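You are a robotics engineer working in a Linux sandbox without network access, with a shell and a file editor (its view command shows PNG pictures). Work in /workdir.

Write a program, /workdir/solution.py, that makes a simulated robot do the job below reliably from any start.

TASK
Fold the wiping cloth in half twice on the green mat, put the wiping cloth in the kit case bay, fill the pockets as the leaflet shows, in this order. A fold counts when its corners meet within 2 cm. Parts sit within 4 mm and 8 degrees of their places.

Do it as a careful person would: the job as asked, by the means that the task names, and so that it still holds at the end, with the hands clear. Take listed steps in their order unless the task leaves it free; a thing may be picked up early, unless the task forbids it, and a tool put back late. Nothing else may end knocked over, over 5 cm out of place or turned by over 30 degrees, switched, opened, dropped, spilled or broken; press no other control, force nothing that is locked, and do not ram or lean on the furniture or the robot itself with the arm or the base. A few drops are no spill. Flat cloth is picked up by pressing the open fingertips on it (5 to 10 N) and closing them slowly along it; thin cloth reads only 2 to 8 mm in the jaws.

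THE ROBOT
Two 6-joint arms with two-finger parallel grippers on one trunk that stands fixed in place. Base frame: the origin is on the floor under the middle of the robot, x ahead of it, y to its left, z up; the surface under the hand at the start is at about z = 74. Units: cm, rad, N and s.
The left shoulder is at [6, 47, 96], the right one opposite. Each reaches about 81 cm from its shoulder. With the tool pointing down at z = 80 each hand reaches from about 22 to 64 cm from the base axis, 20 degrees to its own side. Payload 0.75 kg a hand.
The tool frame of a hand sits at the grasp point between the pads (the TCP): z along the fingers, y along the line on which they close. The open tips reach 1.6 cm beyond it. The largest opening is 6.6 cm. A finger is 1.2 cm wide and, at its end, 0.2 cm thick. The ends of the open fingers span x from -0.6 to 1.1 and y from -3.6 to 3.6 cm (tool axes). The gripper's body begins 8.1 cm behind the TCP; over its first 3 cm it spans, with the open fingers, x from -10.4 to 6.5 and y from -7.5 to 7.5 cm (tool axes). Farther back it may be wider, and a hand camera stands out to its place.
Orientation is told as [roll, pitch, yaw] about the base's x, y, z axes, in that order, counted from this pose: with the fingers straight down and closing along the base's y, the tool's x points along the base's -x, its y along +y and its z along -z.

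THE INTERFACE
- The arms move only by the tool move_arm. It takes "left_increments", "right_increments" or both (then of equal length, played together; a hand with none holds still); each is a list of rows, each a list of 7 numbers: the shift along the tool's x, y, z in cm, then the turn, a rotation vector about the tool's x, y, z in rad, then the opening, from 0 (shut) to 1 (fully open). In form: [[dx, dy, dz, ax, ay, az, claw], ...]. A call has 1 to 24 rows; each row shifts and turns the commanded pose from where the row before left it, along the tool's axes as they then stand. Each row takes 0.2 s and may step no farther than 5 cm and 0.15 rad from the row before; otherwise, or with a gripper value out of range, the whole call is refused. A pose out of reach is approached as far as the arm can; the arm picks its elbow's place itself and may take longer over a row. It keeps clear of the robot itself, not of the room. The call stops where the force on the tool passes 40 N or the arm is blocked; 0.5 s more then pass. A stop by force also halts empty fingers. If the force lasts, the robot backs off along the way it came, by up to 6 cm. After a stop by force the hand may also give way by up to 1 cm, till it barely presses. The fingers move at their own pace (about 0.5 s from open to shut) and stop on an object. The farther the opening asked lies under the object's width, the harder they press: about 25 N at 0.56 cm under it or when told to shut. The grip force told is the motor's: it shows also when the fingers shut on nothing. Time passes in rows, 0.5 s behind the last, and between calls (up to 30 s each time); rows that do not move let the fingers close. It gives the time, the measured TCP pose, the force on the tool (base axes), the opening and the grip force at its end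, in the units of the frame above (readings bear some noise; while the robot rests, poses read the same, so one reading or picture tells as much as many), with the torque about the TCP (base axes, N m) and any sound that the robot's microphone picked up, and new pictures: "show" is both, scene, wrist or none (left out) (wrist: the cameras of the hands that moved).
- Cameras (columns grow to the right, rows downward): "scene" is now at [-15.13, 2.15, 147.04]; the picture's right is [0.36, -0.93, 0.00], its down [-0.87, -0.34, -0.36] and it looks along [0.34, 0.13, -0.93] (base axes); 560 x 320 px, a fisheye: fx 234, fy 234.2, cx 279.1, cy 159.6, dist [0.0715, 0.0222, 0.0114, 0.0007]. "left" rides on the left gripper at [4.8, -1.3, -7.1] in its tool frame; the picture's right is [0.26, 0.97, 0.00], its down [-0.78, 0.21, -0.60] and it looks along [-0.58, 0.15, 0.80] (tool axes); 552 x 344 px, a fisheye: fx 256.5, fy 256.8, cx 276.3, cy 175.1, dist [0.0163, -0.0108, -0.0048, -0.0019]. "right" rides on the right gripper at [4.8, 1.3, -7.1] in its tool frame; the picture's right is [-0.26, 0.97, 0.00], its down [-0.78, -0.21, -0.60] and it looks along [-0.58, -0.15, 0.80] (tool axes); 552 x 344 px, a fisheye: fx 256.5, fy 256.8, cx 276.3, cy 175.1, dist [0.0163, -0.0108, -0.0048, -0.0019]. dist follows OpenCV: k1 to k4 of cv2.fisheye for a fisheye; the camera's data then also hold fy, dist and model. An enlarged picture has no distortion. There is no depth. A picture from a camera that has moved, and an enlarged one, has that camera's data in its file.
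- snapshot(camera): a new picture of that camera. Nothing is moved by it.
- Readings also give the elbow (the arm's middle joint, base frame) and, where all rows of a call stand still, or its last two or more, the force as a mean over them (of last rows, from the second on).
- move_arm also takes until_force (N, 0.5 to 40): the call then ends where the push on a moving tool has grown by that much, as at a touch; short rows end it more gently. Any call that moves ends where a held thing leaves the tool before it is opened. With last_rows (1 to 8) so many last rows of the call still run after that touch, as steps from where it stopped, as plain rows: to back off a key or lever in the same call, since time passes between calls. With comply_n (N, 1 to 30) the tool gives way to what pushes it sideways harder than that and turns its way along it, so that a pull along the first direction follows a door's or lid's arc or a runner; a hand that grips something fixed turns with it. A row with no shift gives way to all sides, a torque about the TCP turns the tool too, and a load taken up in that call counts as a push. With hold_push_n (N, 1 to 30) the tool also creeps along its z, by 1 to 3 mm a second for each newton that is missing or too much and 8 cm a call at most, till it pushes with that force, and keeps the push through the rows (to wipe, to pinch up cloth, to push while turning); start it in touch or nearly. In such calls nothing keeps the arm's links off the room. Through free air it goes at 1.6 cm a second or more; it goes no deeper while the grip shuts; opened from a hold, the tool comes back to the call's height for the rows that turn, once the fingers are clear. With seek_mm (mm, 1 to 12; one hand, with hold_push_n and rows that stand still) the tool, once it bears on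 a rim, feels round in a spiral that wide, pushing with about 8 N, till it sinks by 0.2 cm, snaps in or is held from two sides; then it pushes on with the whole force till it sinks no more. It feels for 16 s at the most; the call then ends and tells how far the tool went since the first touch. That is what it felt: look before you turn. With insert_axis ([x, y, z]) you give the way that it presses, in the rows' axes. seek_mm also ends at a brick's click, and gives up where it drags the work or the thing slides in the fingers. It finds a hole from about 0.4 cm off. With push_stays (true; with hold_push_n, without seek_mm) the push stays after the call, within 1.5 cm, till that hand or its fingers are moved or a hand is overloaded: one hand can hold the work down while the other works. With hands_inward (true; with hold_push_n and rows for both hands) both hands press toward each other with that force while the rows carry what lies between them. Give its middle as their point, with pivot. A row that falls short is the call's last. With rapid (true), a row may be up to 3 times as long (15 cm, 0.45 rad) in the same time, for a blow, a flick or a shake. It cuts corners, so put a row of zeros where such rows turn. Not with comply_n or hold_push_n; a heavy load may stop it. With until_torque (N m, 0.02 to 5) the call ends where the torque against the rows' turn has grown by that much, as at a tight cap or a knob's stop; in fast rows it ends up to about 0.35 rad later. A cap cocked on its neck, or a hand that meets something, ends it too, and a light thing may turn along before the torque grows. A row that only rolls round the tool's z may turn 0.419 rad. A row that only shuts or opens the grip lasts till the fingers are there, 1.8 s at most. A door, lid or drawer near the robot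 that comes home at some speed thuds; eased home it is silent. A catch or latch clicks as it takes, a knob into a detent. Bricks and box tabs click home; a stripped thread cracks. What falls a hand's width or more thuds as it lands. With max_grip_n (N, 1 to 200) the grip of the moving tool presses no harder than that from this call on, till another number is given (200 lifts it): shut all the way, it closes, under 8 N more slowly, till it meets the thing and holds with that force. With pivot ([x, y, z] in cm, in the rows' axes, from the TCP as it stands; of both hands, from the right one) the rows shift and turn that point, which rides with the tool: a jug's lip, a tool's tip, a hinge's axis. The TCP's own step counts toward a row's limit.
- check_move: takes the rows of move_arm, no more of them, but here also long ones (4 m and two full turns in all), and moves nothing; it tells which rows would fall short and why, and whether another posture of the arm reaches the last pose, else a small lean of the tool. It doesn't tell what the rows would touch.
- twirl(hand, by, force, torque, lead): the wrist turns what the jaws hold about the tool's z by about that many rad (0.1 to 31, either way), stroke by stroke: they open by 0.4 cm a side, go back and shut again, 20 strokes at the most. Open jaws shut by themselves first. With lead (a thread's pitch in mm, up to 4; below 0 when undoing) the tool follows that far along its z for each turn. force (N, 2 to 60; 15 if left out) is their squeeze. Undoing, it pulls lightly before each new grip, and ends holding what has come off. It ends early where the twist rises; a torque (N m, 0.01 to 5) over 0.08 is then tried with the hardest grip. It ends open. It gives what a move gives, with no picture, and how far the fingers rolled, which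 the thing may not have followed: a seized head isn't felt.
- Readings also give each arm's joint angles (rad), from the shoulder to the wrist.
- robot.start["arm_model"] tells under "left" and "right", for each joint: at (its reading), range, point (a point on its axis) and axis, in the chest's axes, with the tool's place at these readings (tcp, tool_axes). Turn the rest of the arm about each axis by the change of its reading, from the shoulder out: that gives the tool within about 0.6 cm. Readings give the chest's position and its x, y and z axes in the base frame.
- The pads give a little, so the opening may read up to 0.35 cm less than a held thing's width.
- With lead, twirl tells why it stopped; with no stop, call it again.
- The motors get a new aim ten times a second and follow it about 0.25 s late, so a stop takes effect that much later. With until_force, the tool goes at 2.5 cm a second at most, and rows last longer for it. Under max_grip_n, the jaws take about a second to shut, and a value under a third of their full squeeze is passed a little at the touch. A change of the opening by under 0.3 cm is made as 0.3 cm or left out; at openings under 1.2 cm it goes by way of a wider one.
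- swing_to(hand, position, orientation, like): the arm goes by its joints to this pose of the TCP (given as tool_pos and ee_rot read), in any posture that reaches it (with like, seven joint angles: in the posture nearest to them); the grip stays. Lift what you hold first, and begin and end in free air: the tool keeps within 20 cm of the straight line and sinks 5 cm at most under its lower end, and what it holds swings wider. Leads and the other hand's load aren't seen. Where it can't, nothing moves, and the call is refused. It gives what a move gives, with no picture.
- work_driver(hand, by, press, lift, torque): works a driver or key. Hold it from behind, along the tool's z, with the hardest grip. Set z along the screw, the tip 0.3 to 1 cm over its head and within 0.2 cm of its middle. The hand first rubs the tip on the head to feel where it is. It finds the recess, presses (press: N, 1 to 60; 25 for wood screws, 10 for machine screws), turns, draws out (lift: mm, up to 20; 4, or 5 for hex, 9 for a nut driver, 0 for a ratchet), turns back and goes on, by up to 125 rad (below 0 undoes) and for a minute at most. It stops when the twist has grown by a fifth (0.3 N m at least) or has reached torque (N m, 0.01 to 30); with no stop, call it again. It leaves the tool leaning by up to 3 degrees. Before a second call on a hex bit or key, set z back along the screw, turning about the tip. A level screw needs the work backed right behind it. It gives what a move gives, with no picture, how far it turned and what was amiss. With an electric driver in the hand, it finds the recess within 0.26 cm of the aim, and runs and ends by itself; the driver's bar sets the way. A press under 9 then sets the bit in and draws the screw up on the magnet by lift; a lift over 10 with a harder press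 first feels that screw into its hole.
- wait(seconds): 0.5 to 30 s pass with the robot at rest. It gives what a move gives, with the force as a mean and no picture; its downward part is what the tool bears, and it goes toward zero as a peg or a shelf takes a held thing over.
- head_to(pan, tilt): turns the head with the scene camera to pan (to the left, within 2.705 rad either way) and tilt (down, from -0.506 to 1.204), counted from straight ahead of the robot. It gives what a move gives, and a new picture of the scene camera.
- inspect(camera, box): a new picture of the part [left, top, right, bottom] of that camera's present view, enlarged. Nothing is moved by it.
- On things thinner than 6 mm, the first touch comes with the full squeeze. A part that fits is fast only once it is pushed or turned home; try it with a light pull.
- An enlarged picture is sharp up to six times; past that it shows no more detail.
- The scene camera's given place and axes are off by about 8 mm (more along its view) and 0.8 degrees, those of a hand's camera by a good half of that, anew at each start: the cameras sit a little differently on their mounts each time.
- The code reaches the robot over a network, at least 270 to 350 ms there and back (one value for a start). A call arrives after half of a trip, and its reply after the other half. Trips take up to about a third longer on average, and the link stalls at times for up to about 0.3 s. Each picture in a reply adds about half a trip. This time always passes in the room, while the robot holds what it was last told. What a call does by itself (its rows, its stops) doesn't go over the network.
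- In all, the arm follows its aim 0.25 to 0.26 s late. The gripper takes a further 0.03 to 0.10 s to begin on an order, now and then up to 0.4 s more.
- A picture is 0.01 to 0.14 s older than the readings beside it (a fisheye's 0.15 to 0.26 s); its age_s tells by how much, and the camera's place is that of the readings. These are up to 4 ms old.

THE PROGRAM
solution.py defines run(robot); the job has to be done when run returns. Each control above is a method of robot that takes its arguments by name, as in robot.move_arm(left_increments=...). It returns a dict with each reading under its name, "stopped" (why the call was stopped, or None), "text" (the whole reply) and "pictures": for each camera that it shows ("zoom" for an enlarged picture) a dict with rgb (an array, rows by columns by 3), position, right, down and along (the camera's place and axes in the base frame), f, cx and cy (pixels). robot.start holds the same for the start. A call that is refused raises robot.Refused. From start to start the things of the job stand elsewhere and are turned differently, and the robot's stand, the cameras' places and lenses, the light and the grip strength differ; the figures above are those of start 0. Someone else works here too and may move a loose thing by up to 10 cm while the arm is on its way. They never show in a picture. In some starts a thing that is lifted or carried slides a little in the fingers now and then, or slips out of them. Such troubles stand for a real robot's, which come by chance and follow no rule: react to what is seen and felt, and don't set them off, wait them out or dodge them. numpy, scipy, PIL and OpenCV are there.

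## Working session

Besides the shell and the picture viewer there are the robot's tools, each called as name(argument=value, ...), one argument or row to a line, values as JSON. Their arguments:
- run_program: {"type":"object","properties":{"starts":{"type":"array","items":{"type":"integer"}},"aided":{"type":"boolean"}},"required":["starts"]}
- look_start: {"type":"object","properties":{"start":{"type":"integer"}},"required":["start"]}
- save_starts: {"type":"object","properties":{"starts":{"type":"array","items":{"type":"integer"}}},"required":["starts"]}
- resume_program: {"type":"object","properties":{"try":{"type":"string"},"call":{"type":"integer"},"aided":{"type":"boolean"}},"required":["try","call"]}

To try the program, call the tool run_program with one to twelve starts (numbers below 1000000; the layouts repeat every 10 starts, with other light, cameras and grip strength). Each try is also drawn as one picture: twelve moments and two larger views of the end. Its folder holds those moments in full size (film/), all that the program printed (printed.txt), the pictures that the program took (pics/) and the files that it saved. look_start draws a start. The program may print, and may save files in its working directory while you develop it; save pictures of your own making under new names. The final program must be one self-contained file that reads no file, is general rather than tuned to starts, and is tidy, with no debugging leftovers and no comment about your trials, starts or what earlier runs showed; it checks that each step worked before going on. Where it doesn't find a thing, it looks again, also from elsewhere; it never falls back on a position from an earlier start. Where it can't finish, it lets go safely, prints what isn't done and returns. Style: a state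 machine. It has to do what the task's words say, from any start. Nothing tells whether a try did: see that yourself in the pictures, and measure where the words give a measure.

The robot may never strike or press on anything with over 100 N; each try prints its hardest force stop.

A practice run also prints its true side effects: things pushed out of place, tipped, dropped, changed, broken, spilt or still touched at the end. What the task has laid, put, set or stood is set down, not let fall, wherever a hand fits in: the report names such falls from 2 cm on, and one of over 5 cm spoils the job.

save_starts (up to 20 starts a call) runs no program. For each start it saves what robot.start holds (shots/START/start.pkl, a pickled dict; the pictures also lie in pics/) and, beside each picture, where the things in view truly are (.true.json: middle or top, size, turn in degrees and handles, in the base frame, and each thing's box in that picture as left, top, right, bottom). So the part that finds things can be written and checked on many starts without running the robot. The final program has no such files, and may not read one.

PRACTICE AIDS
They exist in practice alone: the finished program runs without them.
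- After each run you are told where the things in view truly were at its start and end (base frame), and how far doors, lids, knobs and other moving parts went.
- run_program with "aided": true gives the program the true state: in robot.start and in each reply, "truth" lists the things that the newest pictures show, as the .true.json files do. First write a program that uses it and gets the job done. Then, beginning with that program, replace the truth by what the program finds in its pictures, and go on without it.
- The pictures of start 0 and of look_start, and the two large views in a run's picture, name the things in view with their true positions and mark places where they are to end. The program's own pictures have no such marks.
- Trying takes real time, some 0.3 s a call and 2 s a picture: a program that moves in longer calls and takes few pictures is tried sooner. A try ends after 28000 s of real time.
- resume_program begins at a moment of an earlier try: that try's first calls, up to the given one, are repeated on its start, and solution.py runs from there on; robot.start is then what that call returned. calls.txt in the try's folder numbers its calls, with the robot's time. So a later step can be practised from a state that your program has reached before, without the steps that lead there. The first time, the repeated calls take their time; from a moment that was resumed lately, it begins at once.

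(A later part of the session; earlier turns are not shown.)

run_program(
  starts=[300,301,302,303,304,305,307,309,336,338,341,343],
  aided=true,
)

```text
start 300: the program ran to its end; ended at 1752 s after 915 calls; force stops 0; side effects: kit caps is still touched; picture: runs/048_start300/film.png
truly, at the start (base frame, cm): wiping cloth middle [48.6, 9.9, 74.1], its own corners [[30.6, 25.3, 74.1], [33.3, -6.9, 74.1], [65.5, -4.9, 74.1], [62.9, 27.3, 74.1]], 100% lying open; green mat top [48.5, 10.0, 74.0], turned -90.0 degrees; kit case bay top [52.5, -25.8, 74.4], turned 86.0 degrees; kit case middle [46.6, -25.3, 76.0], turned 86.0 degrees; air duster can middle [72.6, 31.2, 78.8], turned -16.0 degrees; swab tube middle [32.3, 37.9, 78.2], turned -21.0 degrees; solvent bottle middle [58.7, 54.7, 78.2], turned -72.0 degrees; grease stick middle [49.1, 57.6, 77.7], turned 135.0 degrees; wipes box middle [37.7, 56.0, 76.9], turned -66.0 degrees; ferrule cleaner middle [59.5, 42.1, 78.0], turned 2.0 degrees; eye loupe middle [31.7, 58.3, 76.5], turned 137.0 degrees; dust cap pot middle [51.2, 33.6, 76.5], turned 147.0 degrees
truly, at the end (base frame, cm): wiping cloth middle [46.4, 9.4, 74.1], its own corners [[30.0, 26.5, 74.1], [29.7, -5.8, 74.1], [61.7, -7.0, 74.1], [62.4, 25.3, 74.1]], 100% lying open; green mat top [48.5, 10.0, 74.0], turned -90.0 degrees; kit case bay top [51.2, -26.1, 74.4], turned 84.0 degrees; kit case middle [45.4, -25.5, 76.0], turned 84.0 degrees; air duster can middle [32.2, -33.1, 80.0], turned -91.0 degrees; swab tube middle [32.8, -27.0, 79.4], turned -47.0 degrees; solvent bottle middle [33.3, -21.0, 79.4], turned -115.0 degrees; grease stick middle [34.1, -15.0, 78.9], turned 76.0 degrees; wipes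 box middle [37.4, -33.6, 78.1], turned 84.0 degrees; ferrule cleaner middle [34.2, 0.0, 78.1], turned 9.0 degrees; eye loupe middle [44.4, -2.1, 76.6], turned -145.0 degrees; dust cap pot middle [25.8, 59.7, 99.7], turned 167.0 degrees; black coax jumper middle [34.1, -49.0, 74.3]; black coax plug middle [42.7, -51.4, 74.7], turned 85.0 degrees; aerial board middle [40.0, -75.0, 76.1], turned -90.0 degrees; black coax plug middle [42.7, -46.6, 74.7], turned 86.0 degrees
seat_part: the pocket of the wipes box is not in view
seat_part: the pocket of the ferrule cleaner is not in view
seat_part: the pocket of the ferrule cleaner is not in view
seat_part: the pocket of the ferrule cleaner is not in view
seat_part: the pocket of the ferrule cleaner is not in view
seat_part: the pocket of the ferrule cleaner is not in view
seat_part: the pocket of the ferrule cleaner is not in view
seat_part: the pocket of the ferrule cleaner is not in view
seat_part: the pocket of the ferrule cleaner is not in view
seat_part: the pocket of the eye loupe is not in view
recover: the eye loupe does not come down on the mat
recover: the eye loupe does not come down on the mat
recover: the eye loupe does not come down on the mat
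seat_part: the eye loupe is not where it was seen
seat_part: the pocket of the eye loupe is not in view
recover: the eye loupe does not come down on the mat
recover: the eye loupe does not come down on the mat
recover: the eye loupe does not come down on the mat
stage_part: the dust cap pot does not come down on the mat
recover: the dust cap pot does not come down on the mat
recover: the dust cap pot does not come down on the mat
recover: the dust cap pot does not come down on the mat
seat_part: the eye loupe is not where it was seen
seat_part: the pocket of the eye loupe is not in view
recover: the eye loupe does not come down on the mat
recover: the eye loupe does not come down on the mat
recover: the eye loupe does not come down on the mat
seat_part: the eye loupe is not where it was seen
seat_part: the pocket of the eye loupe is not in view
recover: the eye loupe does not come down on the mat
recover: the eye loupe does not come down on the mat
recover: the eye loupe does not come down on the mat
seat_part: the eye loupe is not where it was seen
Not done: seat the ferrule cleaner; seat the eye loupe; seat the dust cap pot

start 301: the program ran to its end; ended at 1890 s after 932 calls; force stops 0; side effects: none; picture: runs/048_start301/film.png
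truly, at the start (base frame, cm): wiping cloth middle [48.6, -0.1, 74.1], its own corners [[30.6, 15.4, 74.1], [33.3, -16.9, 74.1], [65.5, -14.9, 74.1], [62.9, 17.3, 74.1]], 100% lying open; green mat top [48.5, 0.0, 74.0], turned -90.0 degrees; kit case bay top [41.4, -34.6, 74.4], turned -110.0 degrees; kit case middle [46.9, -36.6, 76.0], turned -110.0 degrees; air duster can middle [58.2, 45.7, 78.8], turned 67.0 degrees; swab tube middle [27.5, 26.1, 78.2], turned 12.0 degrees; solvent bottle middle [38.4, 38.1, 78.2], turned -166.0 degrees; grease stick middle [49.1, 36.4, 77.7], turned -159.0 degrees; wipes box middle [48.0, 29.0, 76.9], turned 17.0 degrees; ferrule cleaner middle [68.4, 27.1, 78.0], turned -70.0 degrees; eye loupe middle [55.3, 38.1, 76.5], turned -148.0 degrees; dust cap pot middle [63.0, 27.2, 76.5], turned -57.0 degrees
truly, at the end (base frame, cm): wiping cloth middle [48.7, 0.0, 74.1], its own corners [[30.6, 14.9, 74.1], [33.5, -16.6, 74.1], [65.7, -14.7, 74.1], [62.8, 17.5, 74.1]], 100% lying open; green mat top [48.5, 0.0, 74.0], turned -90.0 degrees; kit case bay top [40.6, -34.3, 74.4], turned -114.0 degrees; kit case middle [46.0, -36.7, 76.0], turned -114.0 degrees; air duster can middle [61.0, -33.6, 80.0], turned -41.0 degrees; swab tube middle [58.6, -39.2, 79.4], turned -15.0 degrees; solvent bottle middle [56.1, -44.6, 79.4], turned 148.0 degrees; grease stick middle [53.6, -50.1, 78.9], turned 112.0 degrees; wipes box middle [56.0, -31.3, 78.1], turned -114.0 degrees; ferrule cleaner middle [53.5, -36.9, 79.2], turned -177.0 degrees; eye loupe middle [33.8, -0.1, 76.7], turned -138.0 degrees; dust cap pot middle [44.4, -0.4, 76.6], turned 117.0 degrees; black coax jumper middle [34.1, -59.0, 74.3]; black coax plug middle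 [42.7, -61.4, 74.7], turned 85.0 degrees; yellow coax plug middle [50.3, -61.4, 74.7], turned -91.0 degrees; aerial board middle [40.0, -85.0, 76.1], turned -90.0 degrees
seat_part: the pocket of the eye loupe is not in view
seat_part: the pocket of the eye loupe is not in view
seat_part: the pocket of the eye loupe is not in view
seat_part: the pocket of the eye loupe is not in view
seat_part: the pocket of the eye loupe is not in view
seat_part: the pocket of the eye loupe is not in view
seat_part: the pocket of the eye loupe is not in view
seat_part: the pocket of the eye loupe is not in view
seat_part: the pocket of the dust cap pot is not in view
seat_part: the pocket of the dust cap pot is not in view
seat_part: the pocket of the dust cap pot is not in view
seat_part: the pocket of the dust cap pot is not in view
seat_part: the pocket of the dust cap pot is not in view
seat_part: the pocket of the dust cap pot is not in view
seat_part: the pocket of the dust cap pot is not in view
seat_part: the pocket of the dust cap pot is not in view
Not done: seat the eye loupe; seat the dust cap pot

start 302: the program ran to its end; ended at 1159 s after 603 calls; force stops 0; side effects: none; picture: runs/048_start302/film.png
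truly, at the start (base frame, cm): wiping cloth middle [46.5, 2.5, 74.1], its own corners [[28.0, 17.2, 74.1], [31.8, -14.9, 74.1], [63.9, -11.7, 74.1], [60.1, 20.4, 74.1]], 100% lying open; green mat top [48.5, 0.0, 74.0], turned -90.0 degrees; kit case bay top [45.9, -32.8, 74.4], turned -87.0 degrees; kit case middle [51.8, -32.4, 76.0], turned -87.0 degrees; air duster can middle [33.8, 42.9, 78.8], turned 108.0 degrees; swab tube middle [44.9, 26.8, 78.2], turned 20.0 degrees; solvent bottle middle [50.8, 31.5, 78.2], turned 27.0 degrees; grease stick middle [67.7, 42.3, 77.7], turned 81.0 degrees; wipes box middle [47.7, 41.3, 76.9], turned -134.0 degrees; ferrule cleaner middle [68.7, 27.5, 78.0], turned 110.0 degrees; eye loupe middle [54.2, 44.1, 76.5], turned -32.0 degrees; dust cap pot middle [31.2, 31.9, 76.5], turned -146.0 degrees; leaflet middle [81.1, -18.3, 87.3], turned -93.0 degrees
truly, at the end (base frame, cm): wiping cloth middle [46.4, 2.1, 74.1], its own corners [[27.5, 16.3, 74.1], [32.2, -15.5, 74.1], [64.2, -11.6, 74.1], [59.6, 20.4, 74.1]], 100% lying open; green mat top [48.5, 0.0, 74.0], turned -90.0 degrees; kit case bay top [45.6, -32.2, 74.4], turned -90.0 degrees; kit case middle [51.5, -32.1, 76.0], turned -90.0 degrees; air duster can middle [63.9, -23.0, 80.0], turned 25.0 degrees; swab tube middle [63.9, -29.2, 79.4], turned -99.0 degrees; solvent bottle middle [64.0, -35.2, 79.4], turned -29.0 degrees; grease stick middle [64.0, -41.3, 78.9], turned 36.0 degrees; wipes box middle [58.4, -23.0, 78.1], turned 90.0 degrees; ferrule cleaner middle [58.5, -29.3, 79.2], turned 9.0 degrees; eye loupe middle [58.5, -35.2, 77.7], turned -150.0 degrees; dust cap pot middle [58.6, -41.2, 77.7], turned 95.0 degrees; black coax jumper middle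 [34.1, -59.0, 74.3]; black coax plug middle [42.7, -61.4, 74.7], turned 85.0 degrees; yellow coax plug middle [50.3, -61.4, 74.7], turned -91.0 degrees; aerial board middle [40.0, -85.0, 76.1], turned -90.0 degrees
seat_part: the pocket of the wipes box is not in view
seat_part: the pocket of the dust cap pot is not in view
The job is done.

start 303: the program ran to its end; ended at 1703 s after 877 calls; force stops 0; side effects: none; picture: runs/048_start303/film.png
truly, at the start (base frame, cm): wiping cloth middle [39.8, 6.1, 74.1], its own corners [[24.2, 23.9, 74.1], [22.4, -8.4, 74.1], [54.5, -10.9, 74.1], [56.5, 21.3, 74.1]], 100% lying open; green mat top [43.5, 5.0, 74.0], turned -90.0 degrees; kit case bay top [40.2, -36.2, 74.4], turned -89.0 degrees; kit case middle [46.1, -36.1, 76.0], turned -89.0 degrees; air duster can middle [51.9, 37.9, 78.8], turned -20.0 degrees; swab tube middle [30.0, 34.2, 78.2], turned 108.0 degrees; solvent bottle middle [65.4, 30.3, 78.2], turned 106.0 degrees; grease stick middle [59.5, 32.2, 77.7], turned -94.0 degrees; wipes box middle [35.8, 50.6, 76.9], turned -118.0 degrees; ferrule cleaner middle [23.8, 36.2, 78.0], turned 35.0 degrees; eye loupe middle [42.4, 40.3, 76.5], turned 45.0 degrees; dust cap pot middle [68.0, 43.4, 76.5], turned 7.0 degrees
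truly, at the end (base frame, cm): wiping cloth middle [40.0, 5.9, 74.1], its own corners [[24.2, 23.5, 74.1], [22.9, -8.8, 74.1], [54.6, -10.9, 74.1], [56.5, 21.2, 74.1]], 100% lying open; green mat top [43.5, 5.0, 74.0], turned -90.0 degrees; kit case bay top [38.1, -35.9, 74.4], turned -90.0 degrees; kit case middle [44.0, -35.9, 76.0], turned -90.0 degrees; air duster can middle [56.5, -26.9, 80.0], turned 33.0 degrees; swab tube middle [56.5, -33.1, 79.4], turned 99.0 degrees; solvent bottle middle [56.4, -39.2, 79.4], turned 48.0 degrees; grease stick middle [56.4, -45.2, 78.9], turned -105.0 degrees; wipes box middle [51.0, -27.0, 78.1], turned 89.0 degrees; ferrule cleaner middle [34.0, -0.9, 78.1], turned -142.0 degrees; eye loupe middle [51.1, -39.1, 77.7], turned -25.0 degrees; dust cap pot middle [45.2, -0.4, 76.6], turned 163.0 degrees; black coax jumper middle [29.1, -54.0, 74.3]; black coax plug middle [37.7, -56.4, 74.7], turned 89.0 degrees; black coax plug middle [37.7, -51.6, 74.7], turned 88.0 degrees; yellow coax plug middle [45.3, -56.4, 74.7], turned -91.0 degrees
seat_part: the pocket of the ferrule cleaner is not in view
seat_part: the pocket of the ferrule cleaner is not in view
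seat_part: the pocket of the ferrule cleaner is not in view
stage_part: the eye loupe is not where it was seen
seat_part: the pocket of the dust cap pot is not in view
seat_part: the pocket of the dust cap pot is not in view
seat_part: the pocket of the dust cap pot is not in view
seat_part: the pocket of the dust cap pot is not in view
seat_part: the pocket of the dust cap pot is not in view
seat_part: the pocket of the dust cap pot is not in view
seat_part: the pocket of the dust cap pot is not in view
seat_part: the pocket of the dust cap pot is not in view
Not done: seat the ferrule cleaner; seat the dust cap pot

start 304: the program ran to its end; ended at 1426 s after 766 calls; force stops 0; side effects: none; picture: runs/048_start304/film.png
truly, at the start (base frame, cm): wiping cloth middle [47.5, 5.6, 74.1], its own corners [[28.6, 19.7, 74.1], [33.4, -12.2, 74.1], [65.4, -8.0, 74.4], [60.6, 23.9, 74.1]], 100% lying open; green mat top [43.5, 5.0, 74.0], turned -90.0 degrees; kit case bay top [45.4, -33.8, 74.4], turned 98.0 degrees; kit case middle [39.5, -34.6, 76.0], turned 98.0 degrees; air duster can middle [30.9, 41.7, 78.8], turned 116.0 degrees; swab tube middle [68.8, 23.4, 78.2], turned -51.0 degrees; solvent bottle middle [59.4, 37.6, 78.2], turned 132.0 degrees; grease stick middle [23.5, 36.2, 77.7], turned 58.0 degrees; wipes box middle [29.0, 33.7, 76.9], turned -107.0 degrees; ferrule cleaner middle [35.6, 28.7, 78.0], turned -95.0 degrees; eye loupe middle [44.8, 30.7, 76.5], turned 34.0 degrees; dust cap pot middle [52.9, 41.4, 76.5], turned 78.0 degrees
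truly, at the end (base frame, cm): wiping cloth middle [47.6, 5.7, 74.1], its own corners [[28.6, 19.7, 74.1], [33.4, -11.7, 74.1], [65.4, -8.0, 74.4], [60.7, 24.0, 74.1]], 100% lying open; green mat top [43.5, 5.0, 74.0], turned -90.0 degrees; kit case bay top [41.7, -34.4, 74.4], turned 94.0 degrees; kit case middle [35.8, -34.8, 76.0], turned 94.0 degrees; air duster can middle [24.2, -44.8, 80.0], turned -58.0 degrees; swab tube middle [23.7, -38.5, 79.4], turned -69.0 degrees; solvent bottle middle [23.2, -32.5, 79.4], turned 122.0 degrees; grease stick middle [22.8, -26.6, 78.9], turned 49.0 degrees; wipes box middle [34.7, 0.7, 75.6], turned 101.0 degrees; ferrule cleaner middle [30.8, -58.0, 75.0], turned -88.0 degrees; eye loupe middle [52.4, 8.2, 75.5], turned -66.0 degrees; dust cap pot middle [35.4, 6.0, 75.9], turned 28.0 degrees; black coax jumper middle [29.1, -54.0, 74.3]; black coax plug middle [37.7, -56.4, 74.7], turned -88.0 degrees; black coax plug middle [37.7, -51.6, 74.7], turned 86.0 degrees; yellow coax plug middle [45.3, -56.4, 74.7], turned -91.0 degrees
seat_part: the pocket of the wipes box is not in view
recover: the wipes box does not come down on the mat
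recover: the wipes box does not come down on the mat
recover: the wipes box does not come down on the mat
seat_part: the wipes box is not where it was seen
seat_part: the wipes box is not where it was seen
seat_part: the wipes box is not where it was seen
seat_part: the fingers missed the wipes box
seat_part: the fingers missed the wipes box
seat_part: the wipes box is not where it was seen
seat_part: the fingers missed the wipes box
seat_part: the pocket of the ferrule cleaner is not in view
recover: the ferrule cleaner does not come down on the mat
seat_part: the pocket of the ferrule cleaner is not in view
recover: the ferrule cleaner does not come down on the mat
recover: the ferrule cleaner does not come down on the mat
recover: the ferrule cleaner does not come down on the mat
stage_part: the eye loupe does not come down on the mat
recover: the eye loupe does not come down on the mat
recover: the eye loupe does not come down on the mat
recover: the eye loupe does not come down on the mat
stage_part: the dust cap pot does not come down on the mat
recover: the dust cap pot does not come down on the mat
recover: the dust cap pot does not come down on the mat
recover: the dust cap pot does not come down on the mat
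stage_part: the eye loupe is not where it was seen
seat_part: the eye loupe is not where it was seen
seat_part: the eye loupe is not where it was seen
seat_part: the eye loupe is not where it was seen
seat_part: the eye loupe is not where it was seen
seat_part: the eye loupe is not where it was seen
seat_part: the eye loupe is not where it was seen
Not done: seat the wipes box; seat the ferrule cleaner; seat the eye loupe; seat the dust cap pot

start 305: the program ran to its end; ended at 1532 s after 791 calls; force stops 5, the hardest at 48 N; side effects: none; picture: runs/048_start305/film.png
truly, at the start (base frame, cm): wiping cloth middle [51.0, 3.8, 74.1], its own corners [[34.1, 20.3, 74.1], [34.7, -12.0, 74.1], [67.0, -12.0, 74.1], [66.4, 20.3, 74.1]], 100% lying open; green mat top [48.5, 0.0, 74.0], turned -90.0 degrees; kit case bay top [45.5, -30.7, 74.4], turned -175.0 degrees; kit case middle [46.0, -36.5, 76.0], turned -175.0 degrees; air duster can middle [63.5, 35.6, 78.8], turned 47.0 degrees; swab tube middle [46.2, 27.2, 78.2], turned -122.0 degrees; solvent bottle middle [68.9, 28.1, 78.2], turned 156.0 degrees; grease stick middle [70.5, 36.7, 77.7], turned -84.0 degrees; wipes box middle [50.7, 36.4, 76.9], turned 174.0 degrees; ferrule cleaner middle [32.7, 40.3, 78.0], turned -67.0 degrees; eye loupe middle [73.7, 21.3, 76.5], turned -116.0 degrees; dust cap pot middle [35.1, 29.7, 76.5], turned 148.0 degrees
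truly, at the end (base frame, cm): wiping cloth middle [51.1, 3.8, 74.1], its own corners [[34.1, 20.0, 74.1], [35.0, -11.9, 74.1], [67.0, -12.0, 74.1], [66.4, 20.3, 74.1]], 100% lying open; green mat top [48.5, 0.0, 74.0], turned -90.0 degrees; kit case bay top [42.9, -31.4, 74.4], turned -178.0 degrees; kit case middle [43.1, -37.3, 76.0], turned -178.0 degrees; air duster can middle [52.7, -49.3, 80.0], turned -97.0 degrees; swab tube middle [46.5, -49.5, 79.4], turned 161.0 degrees; solvent bottle middle [40.5, -49.8, 79.4], turned 38.0 degrees; grease stick middle [34.4, -50.1, 78.9], turned 153.0 degrees; wipes box middle [52.4, -43.8, 78.1], turned 3.0 degrees; ferrule cleaner middle [46.3, -44.2, 79.2], turned -109.0 degrees; eye loupe middle [40.2, -44.4, 77.7], turned -167.0 degrees; dust cap pot middle [33.6, -8.0, 75.8], turned 9.0 degrees; black coax jumper middle [34.1, -59.0, 74.3]; black coax plug middle [42.7, -61.4, 74.7], turned 85.0 degrees; black coax plug middle [42.7, -56.6, 74.7], turned 86.0 degrees; yellow coax plug middle [50.3, -61.4, 74.7], turned -91.0 degrees
seat_part: the pocket of the dust cap pot is not in view
seat_part: stopped in row 6 (right hand): the force on the tool passed its limit at 42 N (the readings are from after the stop); the commanded pose is now the measured one
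seat_part: the pocket of the dust cap pot is not in view
seat_part: stopped in row 2 (right hand): the force on the tool passed its limit at 41 N (the readings are from after the stop); the commanded pose is now the measured one
seat_part: stopped in row 5 (right hand): the force on the tool passed its limit at 48 N (the readings are from after the stop); the commanded pose is now the measured one
seat_part: stopped in row 4 (right hand): the force on the tool passed its limit at 41 N (the readings are from after the stop); the commanded pose is now the measured one
seat_part: stopped in row 3 (right hand): the force on the tool passed its limit at 46 N (the readings are from after the stop); the commanded pose is now the measured one
recover: the dust cap pot does not come down on the mat
recover: the dust cap pot does not come down on the mat
recover: the dust cap pot does not come down on the mat
seat_part: the dust cap pot is not where it was seen
Not done: seat the dust cap pot

start 307: the program ran to its end; ended at 1661 s after 826 calls; force stops 1, the hardest at 40 N; side effects: none; picture: runs/048_start307/film.png
truly, at the start (base frame, cm): wiping cloth middle [43.6, 4.9, 74.1], its own corners [[25.6, 20.4, 74.1], [28.3, -11.9, 74.1], [60.5, -9.9, 74.1], [57.9, 22.3, 74.1]], 100% lying open; green mat top [43.5, 5.0, 74.0], turned -90.0 degrees; kit case bay top [32.6, -28.8, 74.4], turned -83.0 degrees; kit case middle [38.5, -28.1, 76.0], turned -83.0 degrees; air duster can middle [67.7, 31.7, 78.8], turned 178.0 degrees; swab tube middle [55.0, 39.2, 78.2], turned 94.0 degrees; solvent bottle middle [62.0, 41.6, 78.2], turned -97.0 degrees; grease stick middle [45.6, 43.5, 77.7], turned -135.0 degrees; wipes box middle [23.9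, 32.2, 76.9], turned 119.0 degrees; ferrule cleaner middle [22.7, 38.9, 78.0], turned 66.0 degrees; eye loupe middle [36.2, 40.8, 76.5], turned 111.0 degrees; dust cap pot middle [40.3, 29.4, 76.5], turned 153.0 degrees
truly, at the end (base frame, cm): wiping cloth middle [42.2, 4.1, 74.1], its own corners [[24.1, 19.2, 74.1], [27.3, -12.9, 74.1], [59.3, -10.4, 74.1], [56.3, 21.6, 74.1]], 100% lying open; green mat top [43.5, 5.0, 74.0], turned -90.0 degrees; kit case bay top [30.9, -27.9, 74.4], turned -90.0 degrees; kit case middle [36.8, -27.9, 76.0], turned -90.0 degrees; air duster can middle [49.3, -18.7, 80.0], turned 73.0 degrees; swab tube middle [49.3, -25.0, 79.4], turned 60.0 degrees; solvent bottle middle [49.3, -31.0, 79.4], turned -111.0 degrees; grease stick middle [49.3, -37.1, 78.9], turned -154.0 degrees; wipes box middle [43.9, -18.8, 78.1], turned -90.0 degrees; ferrule cleaner middle [43.9, -25.0, 79.2], turned -56.0 degrees; eye loupe middle [43.9, -31.0, 77.7], turned 14.0 degrees; dust cap pot middle [43.8, -37.1, 77.7], turned 72.0 degrees; black coax jumper middle [29.1, -54.0, 74.3]; black coax plug middle [37.7, -56.4, 74.7], turned 85.0 degrees; black coax plug middle [37.7, -51.6, 74.7], turned 86.0 degrees; yellow coax plug middle [45.3, -56.4, 74.7], turned -91.0 degrees
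seat_part: the dust cap pot does not go into its pocket
seat_part: the pocket of the dust cap pot is not in view
seat_part: the pocket of the dust cap pot is not in view
seat_part: the pocket of the dust cap pot is not in view
seat_part: stopped in row 5 (right hand): the force on the tool passed its limit at 40 N (the readings are from after the stop); the commanded pose is now the measured one
seat_part: the pocket of the dust cap pot is not in view
seat_part: the pocket of the dust cap pot is not in view
The job is done.

start 309: the program ran to its end; ended at 1684 s after 802 calls; force stops 0; side effects: none; picture: runs/048_start309/film.png
truly, at the start (base frame, cm): wiping cloth middle [44.6, -0.9, 74.1], its own corners [[30.2, 17.8, 74.1], [26.3, -14.3, 74.1], [58.3, -18.8, 74.1], [62.2, 13.3, 74.1]], 100% lying open; green mat top [48.5, 0.0, 74.0], turned -90.0 degrees; kit case bay top [42.7, -38.0, 74.4], turned -76.0 degrees; kit case middle [48.4, -36.5, 76.0], turned -76.0 degrees; air duster can middle [39.9, 27.9, 78.8], turned 179.0 degrees; swab tube middle [34.0, 39.7, 78.2], turned -139.0 degrees; solvent bottle middle [31.2, 33.3, 78.2], turned 16.0 degrees; grease stick middle [50.8, 37.9, 77.7], turned -91.0 degrees; wipes box middle [58.6, 46.1, 76.9], turned -178.0 degrees; ferrule cleaner middle [54.2, 30.2, 78.0], turned -49.0 degrees; eye loupe middle [75.4, 21.2, 76.5], turned -29.0 degrees; dust cap pot middle [40.5, 35.8, 76.5], turned -48.0 degrees
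truly, at the end (base frame, cm): wiping cloth middle [44.6, -0.9, 74.1], its own corners [[30.0, 17.6, 74.1], [26.3, -14.4, 74.1], [58.2, -18.8, 74.1], [62.0, 13.3, 74.1]], 100% lying open; green mat top [48.5, 0.0, 74.0], turned -90.0 degrees; kit case bay top [40.5, -37.6, 74.4], turned -84.0 degrees; kit case middle [46.4, -37.0, 76.0], turned -84.0 degrees; air duster can middle [57.8, -26.7, 80.0], turned 149.0 degrees; swab tube middle [58.5, -32.9, 79.4], turned 56.0 degrees; solvent bottle middle [59.1, -38.9, 79.4], turned -1.0 degrees; grease stick middle [59.7, -44.8, 78.9], turned -110.0 degrees; wipes box middle [52.5, -27.2, 78.1], turned 96.0 degrees; ferrule cleaner middle [53.1, -33.5, 79.2], turned -134.0 degrees; eye loupe middle [53.7, -39.4, 77.7], turned -171.0 degrees; dust cap pot middle [33.1, -0.3, 76.6], turned -117.0 degrees; black coax jumper middle [34.1, -59.0, 74.3]; black coax plug middle [42.7, -61.4, 74.7], turned 85.0 degrees; black coax plug middle [42.7, -56.6, 74.7], turned 86.0 degrees; yellow coax plug middle [50.3, -61.4, 74.7], turned -91.0 degrees
seat_part: the pocket of the wipes box is not in view
seat_part: the pocket of the dust cap pot is not in view
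seat_part: the pocket of the dust cap pot is not in view
seat_part: the pocket of the dust cap pot is not in view
seat_part: the pocket of the dust cap pot is not in view
seat_part: the pocket of the dust cap pot is not in view
seat_part: the pocket of the dust cap pot is not in view
seat_part: the pocket of the dust cap pot is not in view
seat_part: the pocket of the dust cap pot is not in view
Not done: seat the dust cap pot

start 336: the program ran to its end; ended at 1517 s after 766 calls; force stops 0; side effects: none; picture: runs/048_start336/film.png
truly, at the start (base frame, cm): wiping cloth middle [43.2, 8.7, 74.1], its own corners [[24.7, 23.4, 74.1], [28.5, -8.7, 74.1], [60.6, -5.5, 74.1], [56.8, 26.6, 74.1]], 100% lying open; green mat top [43.5, 5.0, 74.0], turned -90.0 degrees; kit case bay top [38.0, -32.7, 74.4], turned -91.0 degrees; kit case middle [43.9, -32.9, 76.0], turned -91.0 degrees; air duster can middle [29.5, 54.3, 78.8], turned -9.0 degrees; swab tube middle [46.2, 38.1, 78.2], turned -157.0 degrees; solvent bottle middle [63.3, 42.7, 78.2], turned -18.0 degrees; grease stick middle [50.5, 29.3, 77.7], turned -138.0 degrees; wipes box middle [54.2, 36.0, 76.9], turned -44.0 degrees; ferrule cleaner middle [27.6, 42.9, 78.0], turned -79.0 degrees; eye loupe middle [36.3, 33.0, 76.5], turned 168.0 degrees; dust cap pot middle [27.9, 32.9, 76.5], turned 120.0 degrees; leaflet middle [72.6, -17.7, 87.3], turned -90.0 degrees
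truly, at the end (base frame, cm): wiping cloth middle [43.9, 8.1, 74.1], its own corners [[24.5, 21.3, 74.1], [30.1, -9.2, 74.1], [62.1, -5.1, 74.1], [56.3, 26.7, 74.1]], 100% lying open; green mat top [43.5, 5.0, 74.0], turned -90.0 degrees; kit case bay top [37.7, -35.5, 74.4], turned -91.0 degrees; kit case middle [43.6, -35.7, 76.0], turned -91.0 degrees; air duster can middle [56.3, -26.9, 80.0], turned -111.0 degrees; swab tube middle [56.1, -33.1, 79.4], turned 150.0 degrees; solvent bottle middle [56.0, -39.1, 79.4], turned -47.0 degrees; grease stick middle [55.8, -45.1, 78.9], turned 152.0 degrees; wipes box middle [50.7, -26.8, 78.1], turned -91.0 degrees; ferrule cleaner middle [34.5, 1.1, 75.1], turned 163.0 degrees; eye loupe middle [50.5, -39.0, 77.7], turned 61.0 degrees; dust cap pot middle [45.0, -0.3, 76.6], turned 21.0 degrees; black coax jumper middle [29.1, -54.0, 74.3]; black coax plug middle [37.7, -56.4, 74.7], turned 85.0 degrees; black coax plug middle [37.7, -51.6, 74.7], turned 86.0 degrees; yellow coax plug middle [45.3, -56.4, 74.7], turned -91.0 degrees
stage_part: the air duster can slipped from the fingers
seat_part: the ferrule cleaner slipped from the fingers
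seat_part: the pocket of the dust cap pot is not in view
recover: the dust cap pot does not come down on the mat
recover: the dust cap pot does not come down on the mat
recover: the dust cap pot does not come down on the mat
seat_part: the dust cap pot is not where it was seen
seat_part: the pocket of the dust cap pot is not in view
recover: the dust cap pot does not come down on the mat
seat_part: the pocket of the dust cap pot is not in view
seat_part: the pocket of the dust cap pot is not in view
seat_part: the pocket of the dust cap pot is not in view
seat_part: the pocket of the dust cap pot is not in view
seat_part: the pocket of the dust cap pot is not in view
Not done: seat the ferrule cleaner; seat the dust cap pot

start 338: the program ran to its end; ended at 977 s after 492 calls; force stops 0; side effects: none; picture: runs/048_start338/film.png
truly, at the start (base frame, cm): wiping cloth middle [48.6, -0.1, 74.1], its own corners [[30.6, 15.3, 74.1], [33.2, -16.9, 74.1], [65.5, -14.9, 74.1], [62.9, 17.3, 74.1]], 100% lying open; green mat top [48.5, 0.0, 74.0], turned -90.0 degrees; kit case bay top [41.8, -32.9, 74.4], turned -96.0 degrees; kit case middle [47.6, -33.5, 76.0], turned -96.0 degrees; air duster can middle [44.8, 29.6, 78.8], turned 157.0 degrees; swab tube middle [57.2, 37.9, 78.2], turned 38.0 degrees; solvent bottle middle [71.9, 23.8, 78.2], turned -29.0 degrees; grease stick middle [65.0, 27.0, 77.7], turned -102.0 degrees; wipes box middle [45.1, 46.9, 76.9], turned 16.0 degrees; ferrule cleaner middle [29.2, 33.0, 78.0], turned -178.0 degrees; eye loupe middle [36.5, 38.9, 76.5], turned -155.0 degrees; dust cap pot middle [30.0, 27.2, 76.5], turned 41.0 degrees
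truly, at the end (base frame, cm): wiping cloth middle [48.7, -0.2, 74.1], its own corners [[30.7, 14.8, 74.1], [33.4, -16.9, 74.1], [65.5, -15.0, 74.1], [62.9, 17.3, 74.1]], 100% lying open; green mat top [48.5, 0.0, 74.0], turned -90.0 degrees; kit case bay top [41.5, -33.1, 74.4], turned -100.0 degrees; kit case middle [47.4, -34.1, 76.0], turned -100.0 degrees; air duster can middle [61.2, -27.3, 80.0], turned 113.0 degrees; swab tube middle [24.2, 8.4, 75.2], turned 133.0 degrees; solvent bottle middle [59.0, -39.3, 79.4], turned -128.0 degrees; grease stick middle [58.1, -45.3, 78.9], turned -126.0 degrees; wipes box middle [55.9, -26.3, 78.1], turned -100.0 degrees; ferrule cleaner middle [54.8, -32.6, 79.2], turned -111.0 degrees; eye loupe middle [53.7, -38.5, 77.7], turned 86.0 degrees; dust cap pot middle [52.8, -44.4, 77.7], turned -48.0 degrees; black coax jumper middle [34.1, -59.0, 74.3]; black coax plug middle [42.7, -61.4, 74.7], turned 85.0 degrees; black coax plug middle [42.7, -56.6, 74.7], turned 86.0 degrees; yellow coax plug middle [50.3, -61.4, 74.7], turned -91.0 degrees
stage_part: the swab tube slipped from the fingers
stage_part: the wipes box slipped from the fingers
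Not done: seat the swab tube

start 341: the program ran to its end; ended at 1832 s after 934 calls; force stops 0; side effects: none; picture: runs/048_start341/film.png
truly, at the start (base frame, cm): wiping cloth middle [48.6, -0.1, 74.1], its own corners [[30.6, 15.3, 74.1], [33.2, -16.9, 74.1], [65.5, -14.9, 74.1], [62.9, 17.3, 74.1]], 100% lying open; green mat top [48.5, 0.0, 74.0], turned -90.0 degrees; kit case bay top [41.4, -34.6, 74.4], turned -110.0 degrees; kit case middle [46.9, -36.6, 76.0], turned -110.0 degrees; air duster can middle [58.2, 45.7, 78.8], turned 67.0 degrees; swab tube middle [27.6, 26.1, 78.2], turned 11.0 degrees; solvent bottle middle [38.5, 38.1, 78.2], turned -166.0 degrees; grease stick middle [49.1, 36.4, 77.7], turned -159.0 degrees; wipes box middle [48.0, 29.0, 76.9], turned 17.0 degrees; ferrule cleaner middle [68.4, 27.1, 78.0], turned -70.0 degrees; eye loupe middle [55.3, 38.1, 76.5], turned -148.0 degrees; dust cap pot middle [63.0, 27.1, 76.5], turned -57.0 degrees
truly, at the end (base frame, cm): wiping cloth middle [48.8, -0.3, 74.1], its own corners [[30.7, 14.6, 74.1], [33.9, -17.0, 74.1], [65.9, -14.9, 74.1], [62.7, 17.3, 74.1]], 100% lying open; green mat top [48.5, 0.0, 74.0], turned -90.0 degrees; kit case bay top [37.3, -34.5, 74.4], turned -123.0 degrees; kit case middle [42.3, -37.7, 76.0], turned -123.0 degrees; air duster can middle [57.7, -36.8, 80.0], turned -31.0 degrees; swab tube middle [54.3, -42.0, 79.4], turned -6.0 degrees; solvent bottle middle [51.1, -47.0, 79.4], turned -172.0 degrees; grease stick middle [47.8, -52.1, 78.9], turned 28.0 degrees; wipes box middle [53.2, -33.8, 78.1], turned -123.0 degrees; ferrule cleaner middle [49.7, -39.1, 79.2], turned 168.0 degrees; eye loupe middle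 [46.5, -44.2, 77.7], turned 122.0 degrees; dust cap pot middle [33.9, -0.3, 76.7], turned 114.0 degrees; black coax jumper middle [34.1, -59.0, 74.3]; black coax plug middle [42.7, -61.4, 74.7], turned 85.0 degrees; black coax plug middle [42.7, -56.6, 74.7], turned 86.0 degrees; yellow coax plug middle [49.8, -58.0, 74.7], turned -89.0 degrees
seat_part: the solvent bottle slipped from the fingers
stage_part: the eye loupe slipped from the fingers
seat_part: the pocket of the dust cap pot is not in view
seat_part: the pocket of the dust cap pot is not in view
seat_part: the pocket of the dust cap pot is not in view
seat_part: the pocket of the dust cap pot is not in view
seat_part: the pocket of the dust cap pot is not in view
seat_part: the pocket of the dust cap pot is not in view
seat_part: the pocket of the dust cap pot is not in view
seat_part: the pocket of the dust cap pot is not in view
Not done: seat the dust cap pot

start 343: the program ran to its end; ended at 1695 s after 753 calls; force stops 0; side effects: none; picture: runs/048_start343/film.png
truly, at the start (base frame, cm): wiping cloth middle [39.8, 6.1, 74.1], its own corners [[24.3, 23.9, 74.1], [22.4, -8.4, 74.1], [54.5, -10.9, 74.1], [56.5, 21.3, 74.1]], 100% lying open; green mat top [43.5, 5.0, 74.0], turned -90.0 degrees; kit case bay top [40.2, -36.2, 74.4], turned -89.0 degrees; kit case middle [46.1, -36.2, 76.0], turned -89.0 degrees; air duster can middle [51.9, 37.9, 78.8], turned -20.0 degrees; swab tube middle [30.0, 34.2, 78.2], turned 108.0 degrees; solvent bottle middle [65.4, 30.3, 78.2], turned 106.0 degrees; grease stick middle [59.5, 32.1, 77.7], turned -95.0 degrees; wipes box middle [35.9, 50.6, 76.9], turned -119.0 degrees; ferrule cleaner middle [23.8, 36.1, 78.0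], turned 35.0 degrees; eye loupe middle [42.4, 40.3, 76.5], turned 45.0 degrees; dust cap pot middle [68.0, 43.3, 76.5], turned 7.0 degrees
truly, at the end (base frame, cm): wiping cloth middle [39.9, 6.0, 74.1], its own corners [[24.4, 23.8, 74.1], [22.4, -8.4, 74.1], [54.6, -11.0, 74.1], [56.5, 21.2, 74.1]], 100% lying open; green mat top [43.5, 5.0, 74.0], turned -90.0 degrees; kit case bay top [40.5, -36.7, 74.4], turned -90.0 degrees; kit case middle [46.4, -36.7, 76.0], turned -90.0 degrees; air duster can middle [58.9, -27.7, 80.0], turned 19.0 degrees; swab tube middle [58.9, -33.9, 79.4], turned 95.0 degrees; solvent bottle middle [58.9, -39.9, 79.4], turned 79.0 degrees; grease stick middle [34.5, -0.4, 77.8], turned -117.0 degrees; wipes box middle [53.4, -27.6, 78.1], turned 90.0 degrees; ferrule cleaner middle [53.4, -34.0, 79.2], turned 117.0 degrees; eye loupe middle [53.4, -40.0, 77.7], turned -35.0 degrees; dust cap pot middle [53.3, -45.9, 77.7], turned -7.0 degrees; black coax jumper middle [29.1, -54.0, 74.3]; black coax plug middle [37.7, -56.4, 74.7], turned 85.0 degrees; black coax plug middle [37.7, -51.6, 74.7], turned 86.0 degrees; aerial board middle [35.0, -80.0, 76.1], turned -90.0 degrees
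seat_part: the pocket of the grease stick is not in view
seat_part: the dust cap pot slipped from the fingers
stage_part: the grease stick is not where it was seen
stage_part: the grease stick is not where it was seen
stage_part: the grease stick is not where it was seen
stage_part: the grease stick is not where it was seen
stage_part: the grease stick is not where it was seen
stage_part: the grease stick is not where it was seen
stage_part: the grease stick is not where it was seen
Not done: seat the grease stick
```

```bash
cd /workdir; cat src/10_geom.py src/20_arm.py
```

```text
"""Folds the wiping cloth twice, lays it in the kit case's bay and seats the parts in their pockets."""
import copy
from collections import Counter, namedtuple

import cv2
import numpy as np
from scipy import ndimage
from scipy.optimize import least_squares
from scipy.spatial.transform import Rotation

# Lengths are in cm and angles in rad. The work frame is the base frame with the table top at TABLE.
TABLE = 74.0
MAT_SIDE = 44.0
AHEAD, LEFT, UP = np.eye(3)
STILL = np.zeros(3)
TOOL_DOWN = np.diag([-1.0, 1.0, -1.0])
FULL_GAP, FLAT_OPENING = 6.6, 4.4
TIP = 1.6
SAFE_HEIGHT = TABLE + 12.0
HEAD_TILT = 0.8
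TAKING_ROOM, LEAVING_ROOM = 2.2, 1.2


class Trouble(Exception):
    """A step cannot be done."""


def require(condition, trouble):
    if not condition:
        raise Trouble(trouble)


# ---------------------------------------------------------------- geometry

Pose = namedtuple("Pose", "p R")


def turn(vector):
    return Rotation.from_rotvec(vector).as_matrix()


def turn_of(matrix):
    return Rotation.from_matrix(matrix).as_rotvec()


def ry(angle):
    c, s = np.cos(angle), np.sin(angle)
    return np.array([[c, 0, s], [0, 1, 0], [-s, 0, c]])


def rz(angle):
    c, s = np.cos(angle), np.sin(angle)
    return np.array([[c, -s, 0], [s, c, 0], [0, 0, 1]])


def norm(vector):
    return np.linalg.norm(vector, axis=-1)


def unit(vector):
    return np.asarray(vector, float) / (norm(vector)[..., None] + 1e-12)


def at(point, z):
    """The point at another height."""
    return np.array([point[0], point[1], z], float)


def heading(vector):
    return np.arctan2(vector[1], vector[0])


def toward(angle):
    return np.array([np.cos(angle), np.sin(angle), 0.0])


def left_of(direction):
    return np.cross(UP, direction)


def tilt(direction, angle):
    """The turn that swings a downward tool's fingertips toward this level direction."""
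    return turn(np.cross(direction, UP) * angle)


def tipped(tip, R):
    """The pose that has its fingertips at this point."""
    return Pose(tip - R[:, 2] * TIP, R)


def raised(pose, height):
    return Pose(pose.p + UP * height, pose.R)


def wrap(angle, period=2 * np.pi):
    return (angle + period / 2) % period - period / 2


class View:
    """A picture with its camera, fisheye or pinhole."""

    def __init__(self, picture):
        self.rgb = np.asarray(picture["rgb"], np.float32)
        u, _, v = np.linalg.svd(np.array([picture["right"], picture["down"], picture["along"]], float).T)
        self.told = self.pose = Pose(np.array(picture["position"], float), u @ v)
        self.focal = np.array([picture["f"], picture.get("fy", picture["f"])], float)
        self.centre = np.array([picture["cx"], picture["cy"]], float)
        self.dist = picture.get("dist")

    def placed(self, pose):
        other = copy.copy(self)
        other.pose = pose
        return other

    def stretch(self, angle):
        square, k = angle * angle, self.dist
        return 1 + square * (k[0] + square * (k[1] + square * (k[2] + square * k[3])))

    def project(self, points):
        d = (np.asarray(points, float) - self.pose.p) @ self.pose.R
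        if self.dist is None:
            return self.centre + self.focal * d[..., :2] / np.maximum(d[..., 2:], 1e-3)
        radius = np.hypot(d[..., 0], d[..., 1]) + 1e-12
        angle = np.minimum(np.arctan2(radius, d[..., 2]), 1.45)
        return self.centre + self.focal * d[..., :2] * (angle * self.stretch(angle) / radius)[..., None]

    def ray(self, pixels):
        m = (np.asarray(pixels, float) - self.centre) / self.focal
        if self.dist is None:
            d = np.concatenate([m, np.ones_like(m[..., :1])], -1)
        else:
            angle = bent = norm(m) + 1e-12
            for _ in range(12):
                angle = bent / self.stretch(np.minimum(angle, 1.45))
            d = np.concatenate([m * (np.sin(angle) / bent)[..., None], np.cos(angle)[..., None]], -1)
        return unit(d) @ self.pose.R.T

    def hit(self, pixels, z):
        """Where the rays of these pixels meet the level z."""
        d = self.ray(pixels)
        return self.pose.p + d * (z - self.pose.p[2]) / np.minimum(d[..., 2:], -1e-3)


def sample(image, pixels, outside=0.0):
    return ndimage.map_coordinates(image, [pixels[..., 1], pixels[..., 0]], order=1, cval=outside)


# ---------------------------------------------------------------- arms

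class Arm:
    """Kinematics of one arm, and the error between its readings and its true pose."""

    UPPER, FORE, HAND = np.array([6.0, 0.0, 30.0]), 30.0, 19.97
    # Spread of the error: camera shift and turn on its mount, then the six joints' offsets.
    SPREAD = np.array([0.5] * 3 + [0.008] * 3 + [0.02] * 3 + [0.04] * 3)
    # Joint ranges, with the wrist kept bent away from its singular posture.
    LOW, HIGH = np.array([-3.0, -1.8, 0.05, -2.2, 0.2, -2.9]), np.array([3.0, 1.25, 3.0, 2.2, 2.15, 2.9])

    def __init__(self, name, start):
        self.name = name
        self.side = 1 if name == "left" else -1
        self.shoulder = np.array([6.0, 47.0 * self.side, 96.0])
        self.error = np.zeros(12)
        self.rise = 0.0
        self.update(start)
        self.aim = self.read.R
        self.opening = FULL_GAP if self.gap > FULL_GAP - 0.3 else self.gap
        self.whole = View(start["pictures"][name])
        camera = self.whole.told
        self.mount = Pose(self.read.R.T @ (camera.p - self.read.p), self.read.R.T @ camera.R)

    def update(self, reply):
        value = lambda key: np.array(reply[f"{self.name}_{key}"], float)
        self.read = Pose(value("tool_pos"), Rotation.from_euler("xyz", value("ee_rot")).as_matrix() @ TOOL_DOWN)
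        self.gap, self.squeeze = float(value("finger_gap")), float(value("grip_force"))
        self.force, self.torque = value("force"), value("torque")
        self.angles = value("joint angles")

    def forward(self, q):
        upper = rz(q[0]) @ ry(q[1])
        fore = upper @ ry(q[2])
        tool = fore @ rz(q[3]) @ ry(q[4]) @ rz(q[5])
        return Pose(self.shoulder + upper @ self.UPPER + fore[:, 2] * self.FORE + tool[:, 2] * self.HAND, tool)

    def inverse(self, pose):
        wrist = pose.p - pose.R[:, 2] * self.HAND - self.shoulder
        upper, offset = norm(self.UPPER), np.arctan2(self.UPPER[0], self.UPPER[2])
        bend = np.arccos(np.clip((wrist @ wrist - upper ** 2 - self.FORE ** 2) / (2 * upper * self.FORE), -1, 1))
        lean = np.arctan2(norm(wrist[:2]), wrist[2]) - np.arctan2(self.FORE * np.sin(bend),
                                                                  upper + self.FORE * np.cos(bend))
        m = (rz(heading(wrist)) @ ry(lean + bend)).T @ pose.R
        return np.array([heading(wrist), lean - offset, bend + offset, np.arctan2(m[1, 2], m[0, 2]),
                         np.arccos(np.clip(m[2, 2], -1, 1)), np.arctan2(m[2, 1], -m[2, 0])])

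    def true_of(self, read):
        pose = self.forward(self.inverse(read) + self.error[6:])
        return Pose(pose.p + UP * self.rise, pose.R)

    def reading_of(self, pose):
        """The reading that the arm gives when it truly is at this pose."""
        read = pose
        for _ in range(3):
            true, model = self.true_of(read), self.forward(self.inverse(read))
            read = Pose(pose.p - true.p + model.p, pose.R @ true.R.T @ model.R)
        return read

    @property
    def pose(self):
        return self.true_of(self.read)

    def tool_in(self, view):
        """The true pose of the tool when its camera took this view."""
        R = view.told.R @ self.mount.R.T
        return self.true_of(Pose(view.told.p - R @ self.mount.p, R))

    def camera_at(self, tool):
        return Pose(tool.p + tool.R @ (self.mount.p + self.error[:3]), tool.R @ turn(self.error[3:6]) @ self.mount.R)

    def bearing(self, point):
        return heading(point - self.shoulder)

    @property
    def tip(self):
        pose = self.pose
        return pose.p + pose.R[:, 2] * TIP

    @property
    def holds(self):
        return self.opening == 0 and self.gap > 0.1

    def reaches(self, pose, stoop=1.17):
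        return norm(pose.p - pose.R[:, 2] * self.HAND - self.shoulder) < 59.3 and self.inverse(pose)[1] < stoop

    def margin(self, pose):
        """How far, in rad, the joints are from their limits at this pose."""
        q = self.inverse(pose)
        return min((q - self.LOW).min(), (self.HIGH - q).min()) if self.reaches(pose, self.HIGH[1]) else -1.0

    def swing(self, goal):
        """Poses that lead to the goal with the joints turning evenly."""
        begin, end = self.inverse(self.pose), self.inverse(goal)
        return [self.forward(q) for q in np.linspace(begin, end, int(abs(end - begin).max() / 0.12) + 2)[1:]]

    def lean_for(self, tips, R, direction, least=0.0):
        """The least lean toward this direction with which the fingertips reach all these points."""
        for lean in np.arange(least, 1.2, 0.02):
            if all(self.reaches(tipped(tip, tilt(direction, lean) @ R)) for tip in tips):
                return lean
        raise Trouble(f"the {self.name} hand cannot reach {np.round(tips[0])}")

    def reaching(self, tip, R):
        """The pose with the fingertips at this point, leaned outward from R as far as the reach needs."""
        out, closing = toward(self.bearing(tip)), unit(at(R[:, 1], 0))
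        direction = unit(out - 0.5 * closing * (out @ closing))
        return tipped(tip, tilt(direction, self.lean_for([tip], R, direction)) @ R)

    def upright(self, point, yaw, least=0.0):
        """The pose at this point with the tool turned by yaw and pointing down as nearly as it can."""
        point, R = np.asarray(point, float), rz(yaw) @ TOOL_DOWN
        out = toward(self.bearing(point))
        return Pose(point, tilt(out, self.lean_for([point - UP * TIP], R, out, least)) @ R)


class Rig:
    """The robot: moves in the work frame and corrected pictures."""

    def __init__(self, robot):
        self.robot = robot
        self.left, self.right = self.arms = [Arm(name, robot.start) for name in ("left", "right")]
        self.scene_error = np.zeros(6)
        self.scene, self.pan = View(robot.start["pictures"]["scene"]), None

    def call(self, name, **arguments):
        reply = getattr(self.robot, name)(**arguments)
        if "left_tool_pos" in reply:
            for arm in self.arms:
                arm.update(reply)
        return reply

    def play(self, rows, may_stop=False, **options):
        """Runs rows that are given in the base frame as (shift, turn, opening). True if none was stopped."""
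        count = max(len(each) for each in rows.values())
        for first in range(0, count, 24):
            increments, aims = {}, {}
            for arm, each in rows.items():
                each = each + [(STILL, STILL, each[-1][2])] * (count - len(each))
                R, out = arm.aim, []
                for shift, spin, opening in each[first:first + 24]:
                    out.append([float(v) for v in (*(R.T @ shift), *(R.T @ spin), opening / FULL_GAP)])
                    R = turn(spin) @ R
                increments[arm.name + "_increments"], aims[arm] = out, (R, opening)
            reply = self.call("move_arm", **increments, **options)
            for arm, (R, opening) in aims.items():
                short = reply["stopped"] or f"{arm.name} hand out of reach" in reply["text"]
                arm.aim, arm.opening = arm.read.R if short else R, opening
            if reply["stopped"]:
                require(may_stop, reply["stopped"])
                return False
        return True

    def move(self, paths, step=4.0, still=0, opening=None, **options):
        """Takes each arm through its poses, in step, starting from where it is measured to be."""
        rows = {arm: [] for arm in paths}
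        last = {arm: arm.read for arm in paths}
        gaps = {arm: arm.opening if opening is None else opening for arm in paths}
        for index in range(max(len(path) for path in paths.values())):
            legs = {}
            for arm, path in paths.items():
                goal = arm.reading_of(path[min(index, len(path) - 1)])
                legs[arm], last[arm] = (goal.p - last[arm].p, turn_of(goal.R @ last[arm].R.T)), goal
            count = int(max(max(norm(shift) / step, norm(spin) / 0.14) for shift, spin in legs.values())) + 1
            for arm, (shift, spin) in legs.items():
                rows[arm] += [(shift / count, spin / count, gaps[arm])] * count
        for arm in paths:
            rows[arm] += [(STILL, STILL, gaps[arm])] * still
        return self.play(rows, **options)

    def settle(self, goals, tolerance=0.15, tries=3):
        """Corrects the arms until they rest at their goals."""
        for _ in range(tries):
            off = {arm: [goal] for arm, goal in goals.items()
                   if norm(goal.p - arm.pose.p) > tolerance
                   or norm(turn_of(goal.R @ arm.pose.R.T)) > tolerance / 15}
            if off:
                self.move(off, still=2)

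    def follow(self, plans, **options):
        """Plays each arm's (pose, opening) steps as they stand, from wherever it is."""
        rows = {}
        for arm, plan in plans.items():
            reads = [arm.reading_of(pose) for pose, _ in plan]
            rows[arm] = [(b.p - a.p, turn_of(b.R @ a.R.T), opening)
                         for a, b, (_, opening) in zip(reads, reads[1:], plan[1:])]
        return self.play(rows, **options)

    def grip(self, arms, openings, **options):
        """Steps the fingers through these openings while the arms stand still."""
        return self.play({arm: [(STILL, STILL, gap) for gap in openings] for arm in arms}, **options)

    def corrected(self, view, arm=None):
        if arm:
            return view.placed(arm.camera_at(arm.tool_in(view)))
        p, R = view.told
        return view.placed(Pose(p + R @ self.scene_error[:3], R @ turn(self.scene_error[3:])))

    def snapshot(self, arm=None):
        name = arm.name if arm else "scene"
        return self.corrected(View(self.call("snapshot", camera=name)["pictures"][name]), arm)

    def aim_head(self, pan):
        if pan != self.pan:
            self.scene, self.pan = View(self.call("head_to", pan=pan, tilt=HEAD_TILT)["pictures"]["scene"]), pan

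    def zoom(self, points, arm=None):
        """An enlarged picture of these points, from the scene camera or from an arm's."""
        whole = arm.whole.placed(arm.camera_at(arm.pose)) if arm else self.corrected(self.scene)
        pixels = whole.project(points)
        size = np.array(whole.rgb.shape[1::-1]) - 1
        low = np.clip(pixels.min(0), 0, size - 40)
        high = np.clip(pixels.max(0), low + 40, size)
        reply = self.call("inspect", camera=arm.name if arm else "scene", box=[int(v) for v in (*low, *high)])
        return self.corrected(View(reply["pictures"]["zoom"]), arm)
```

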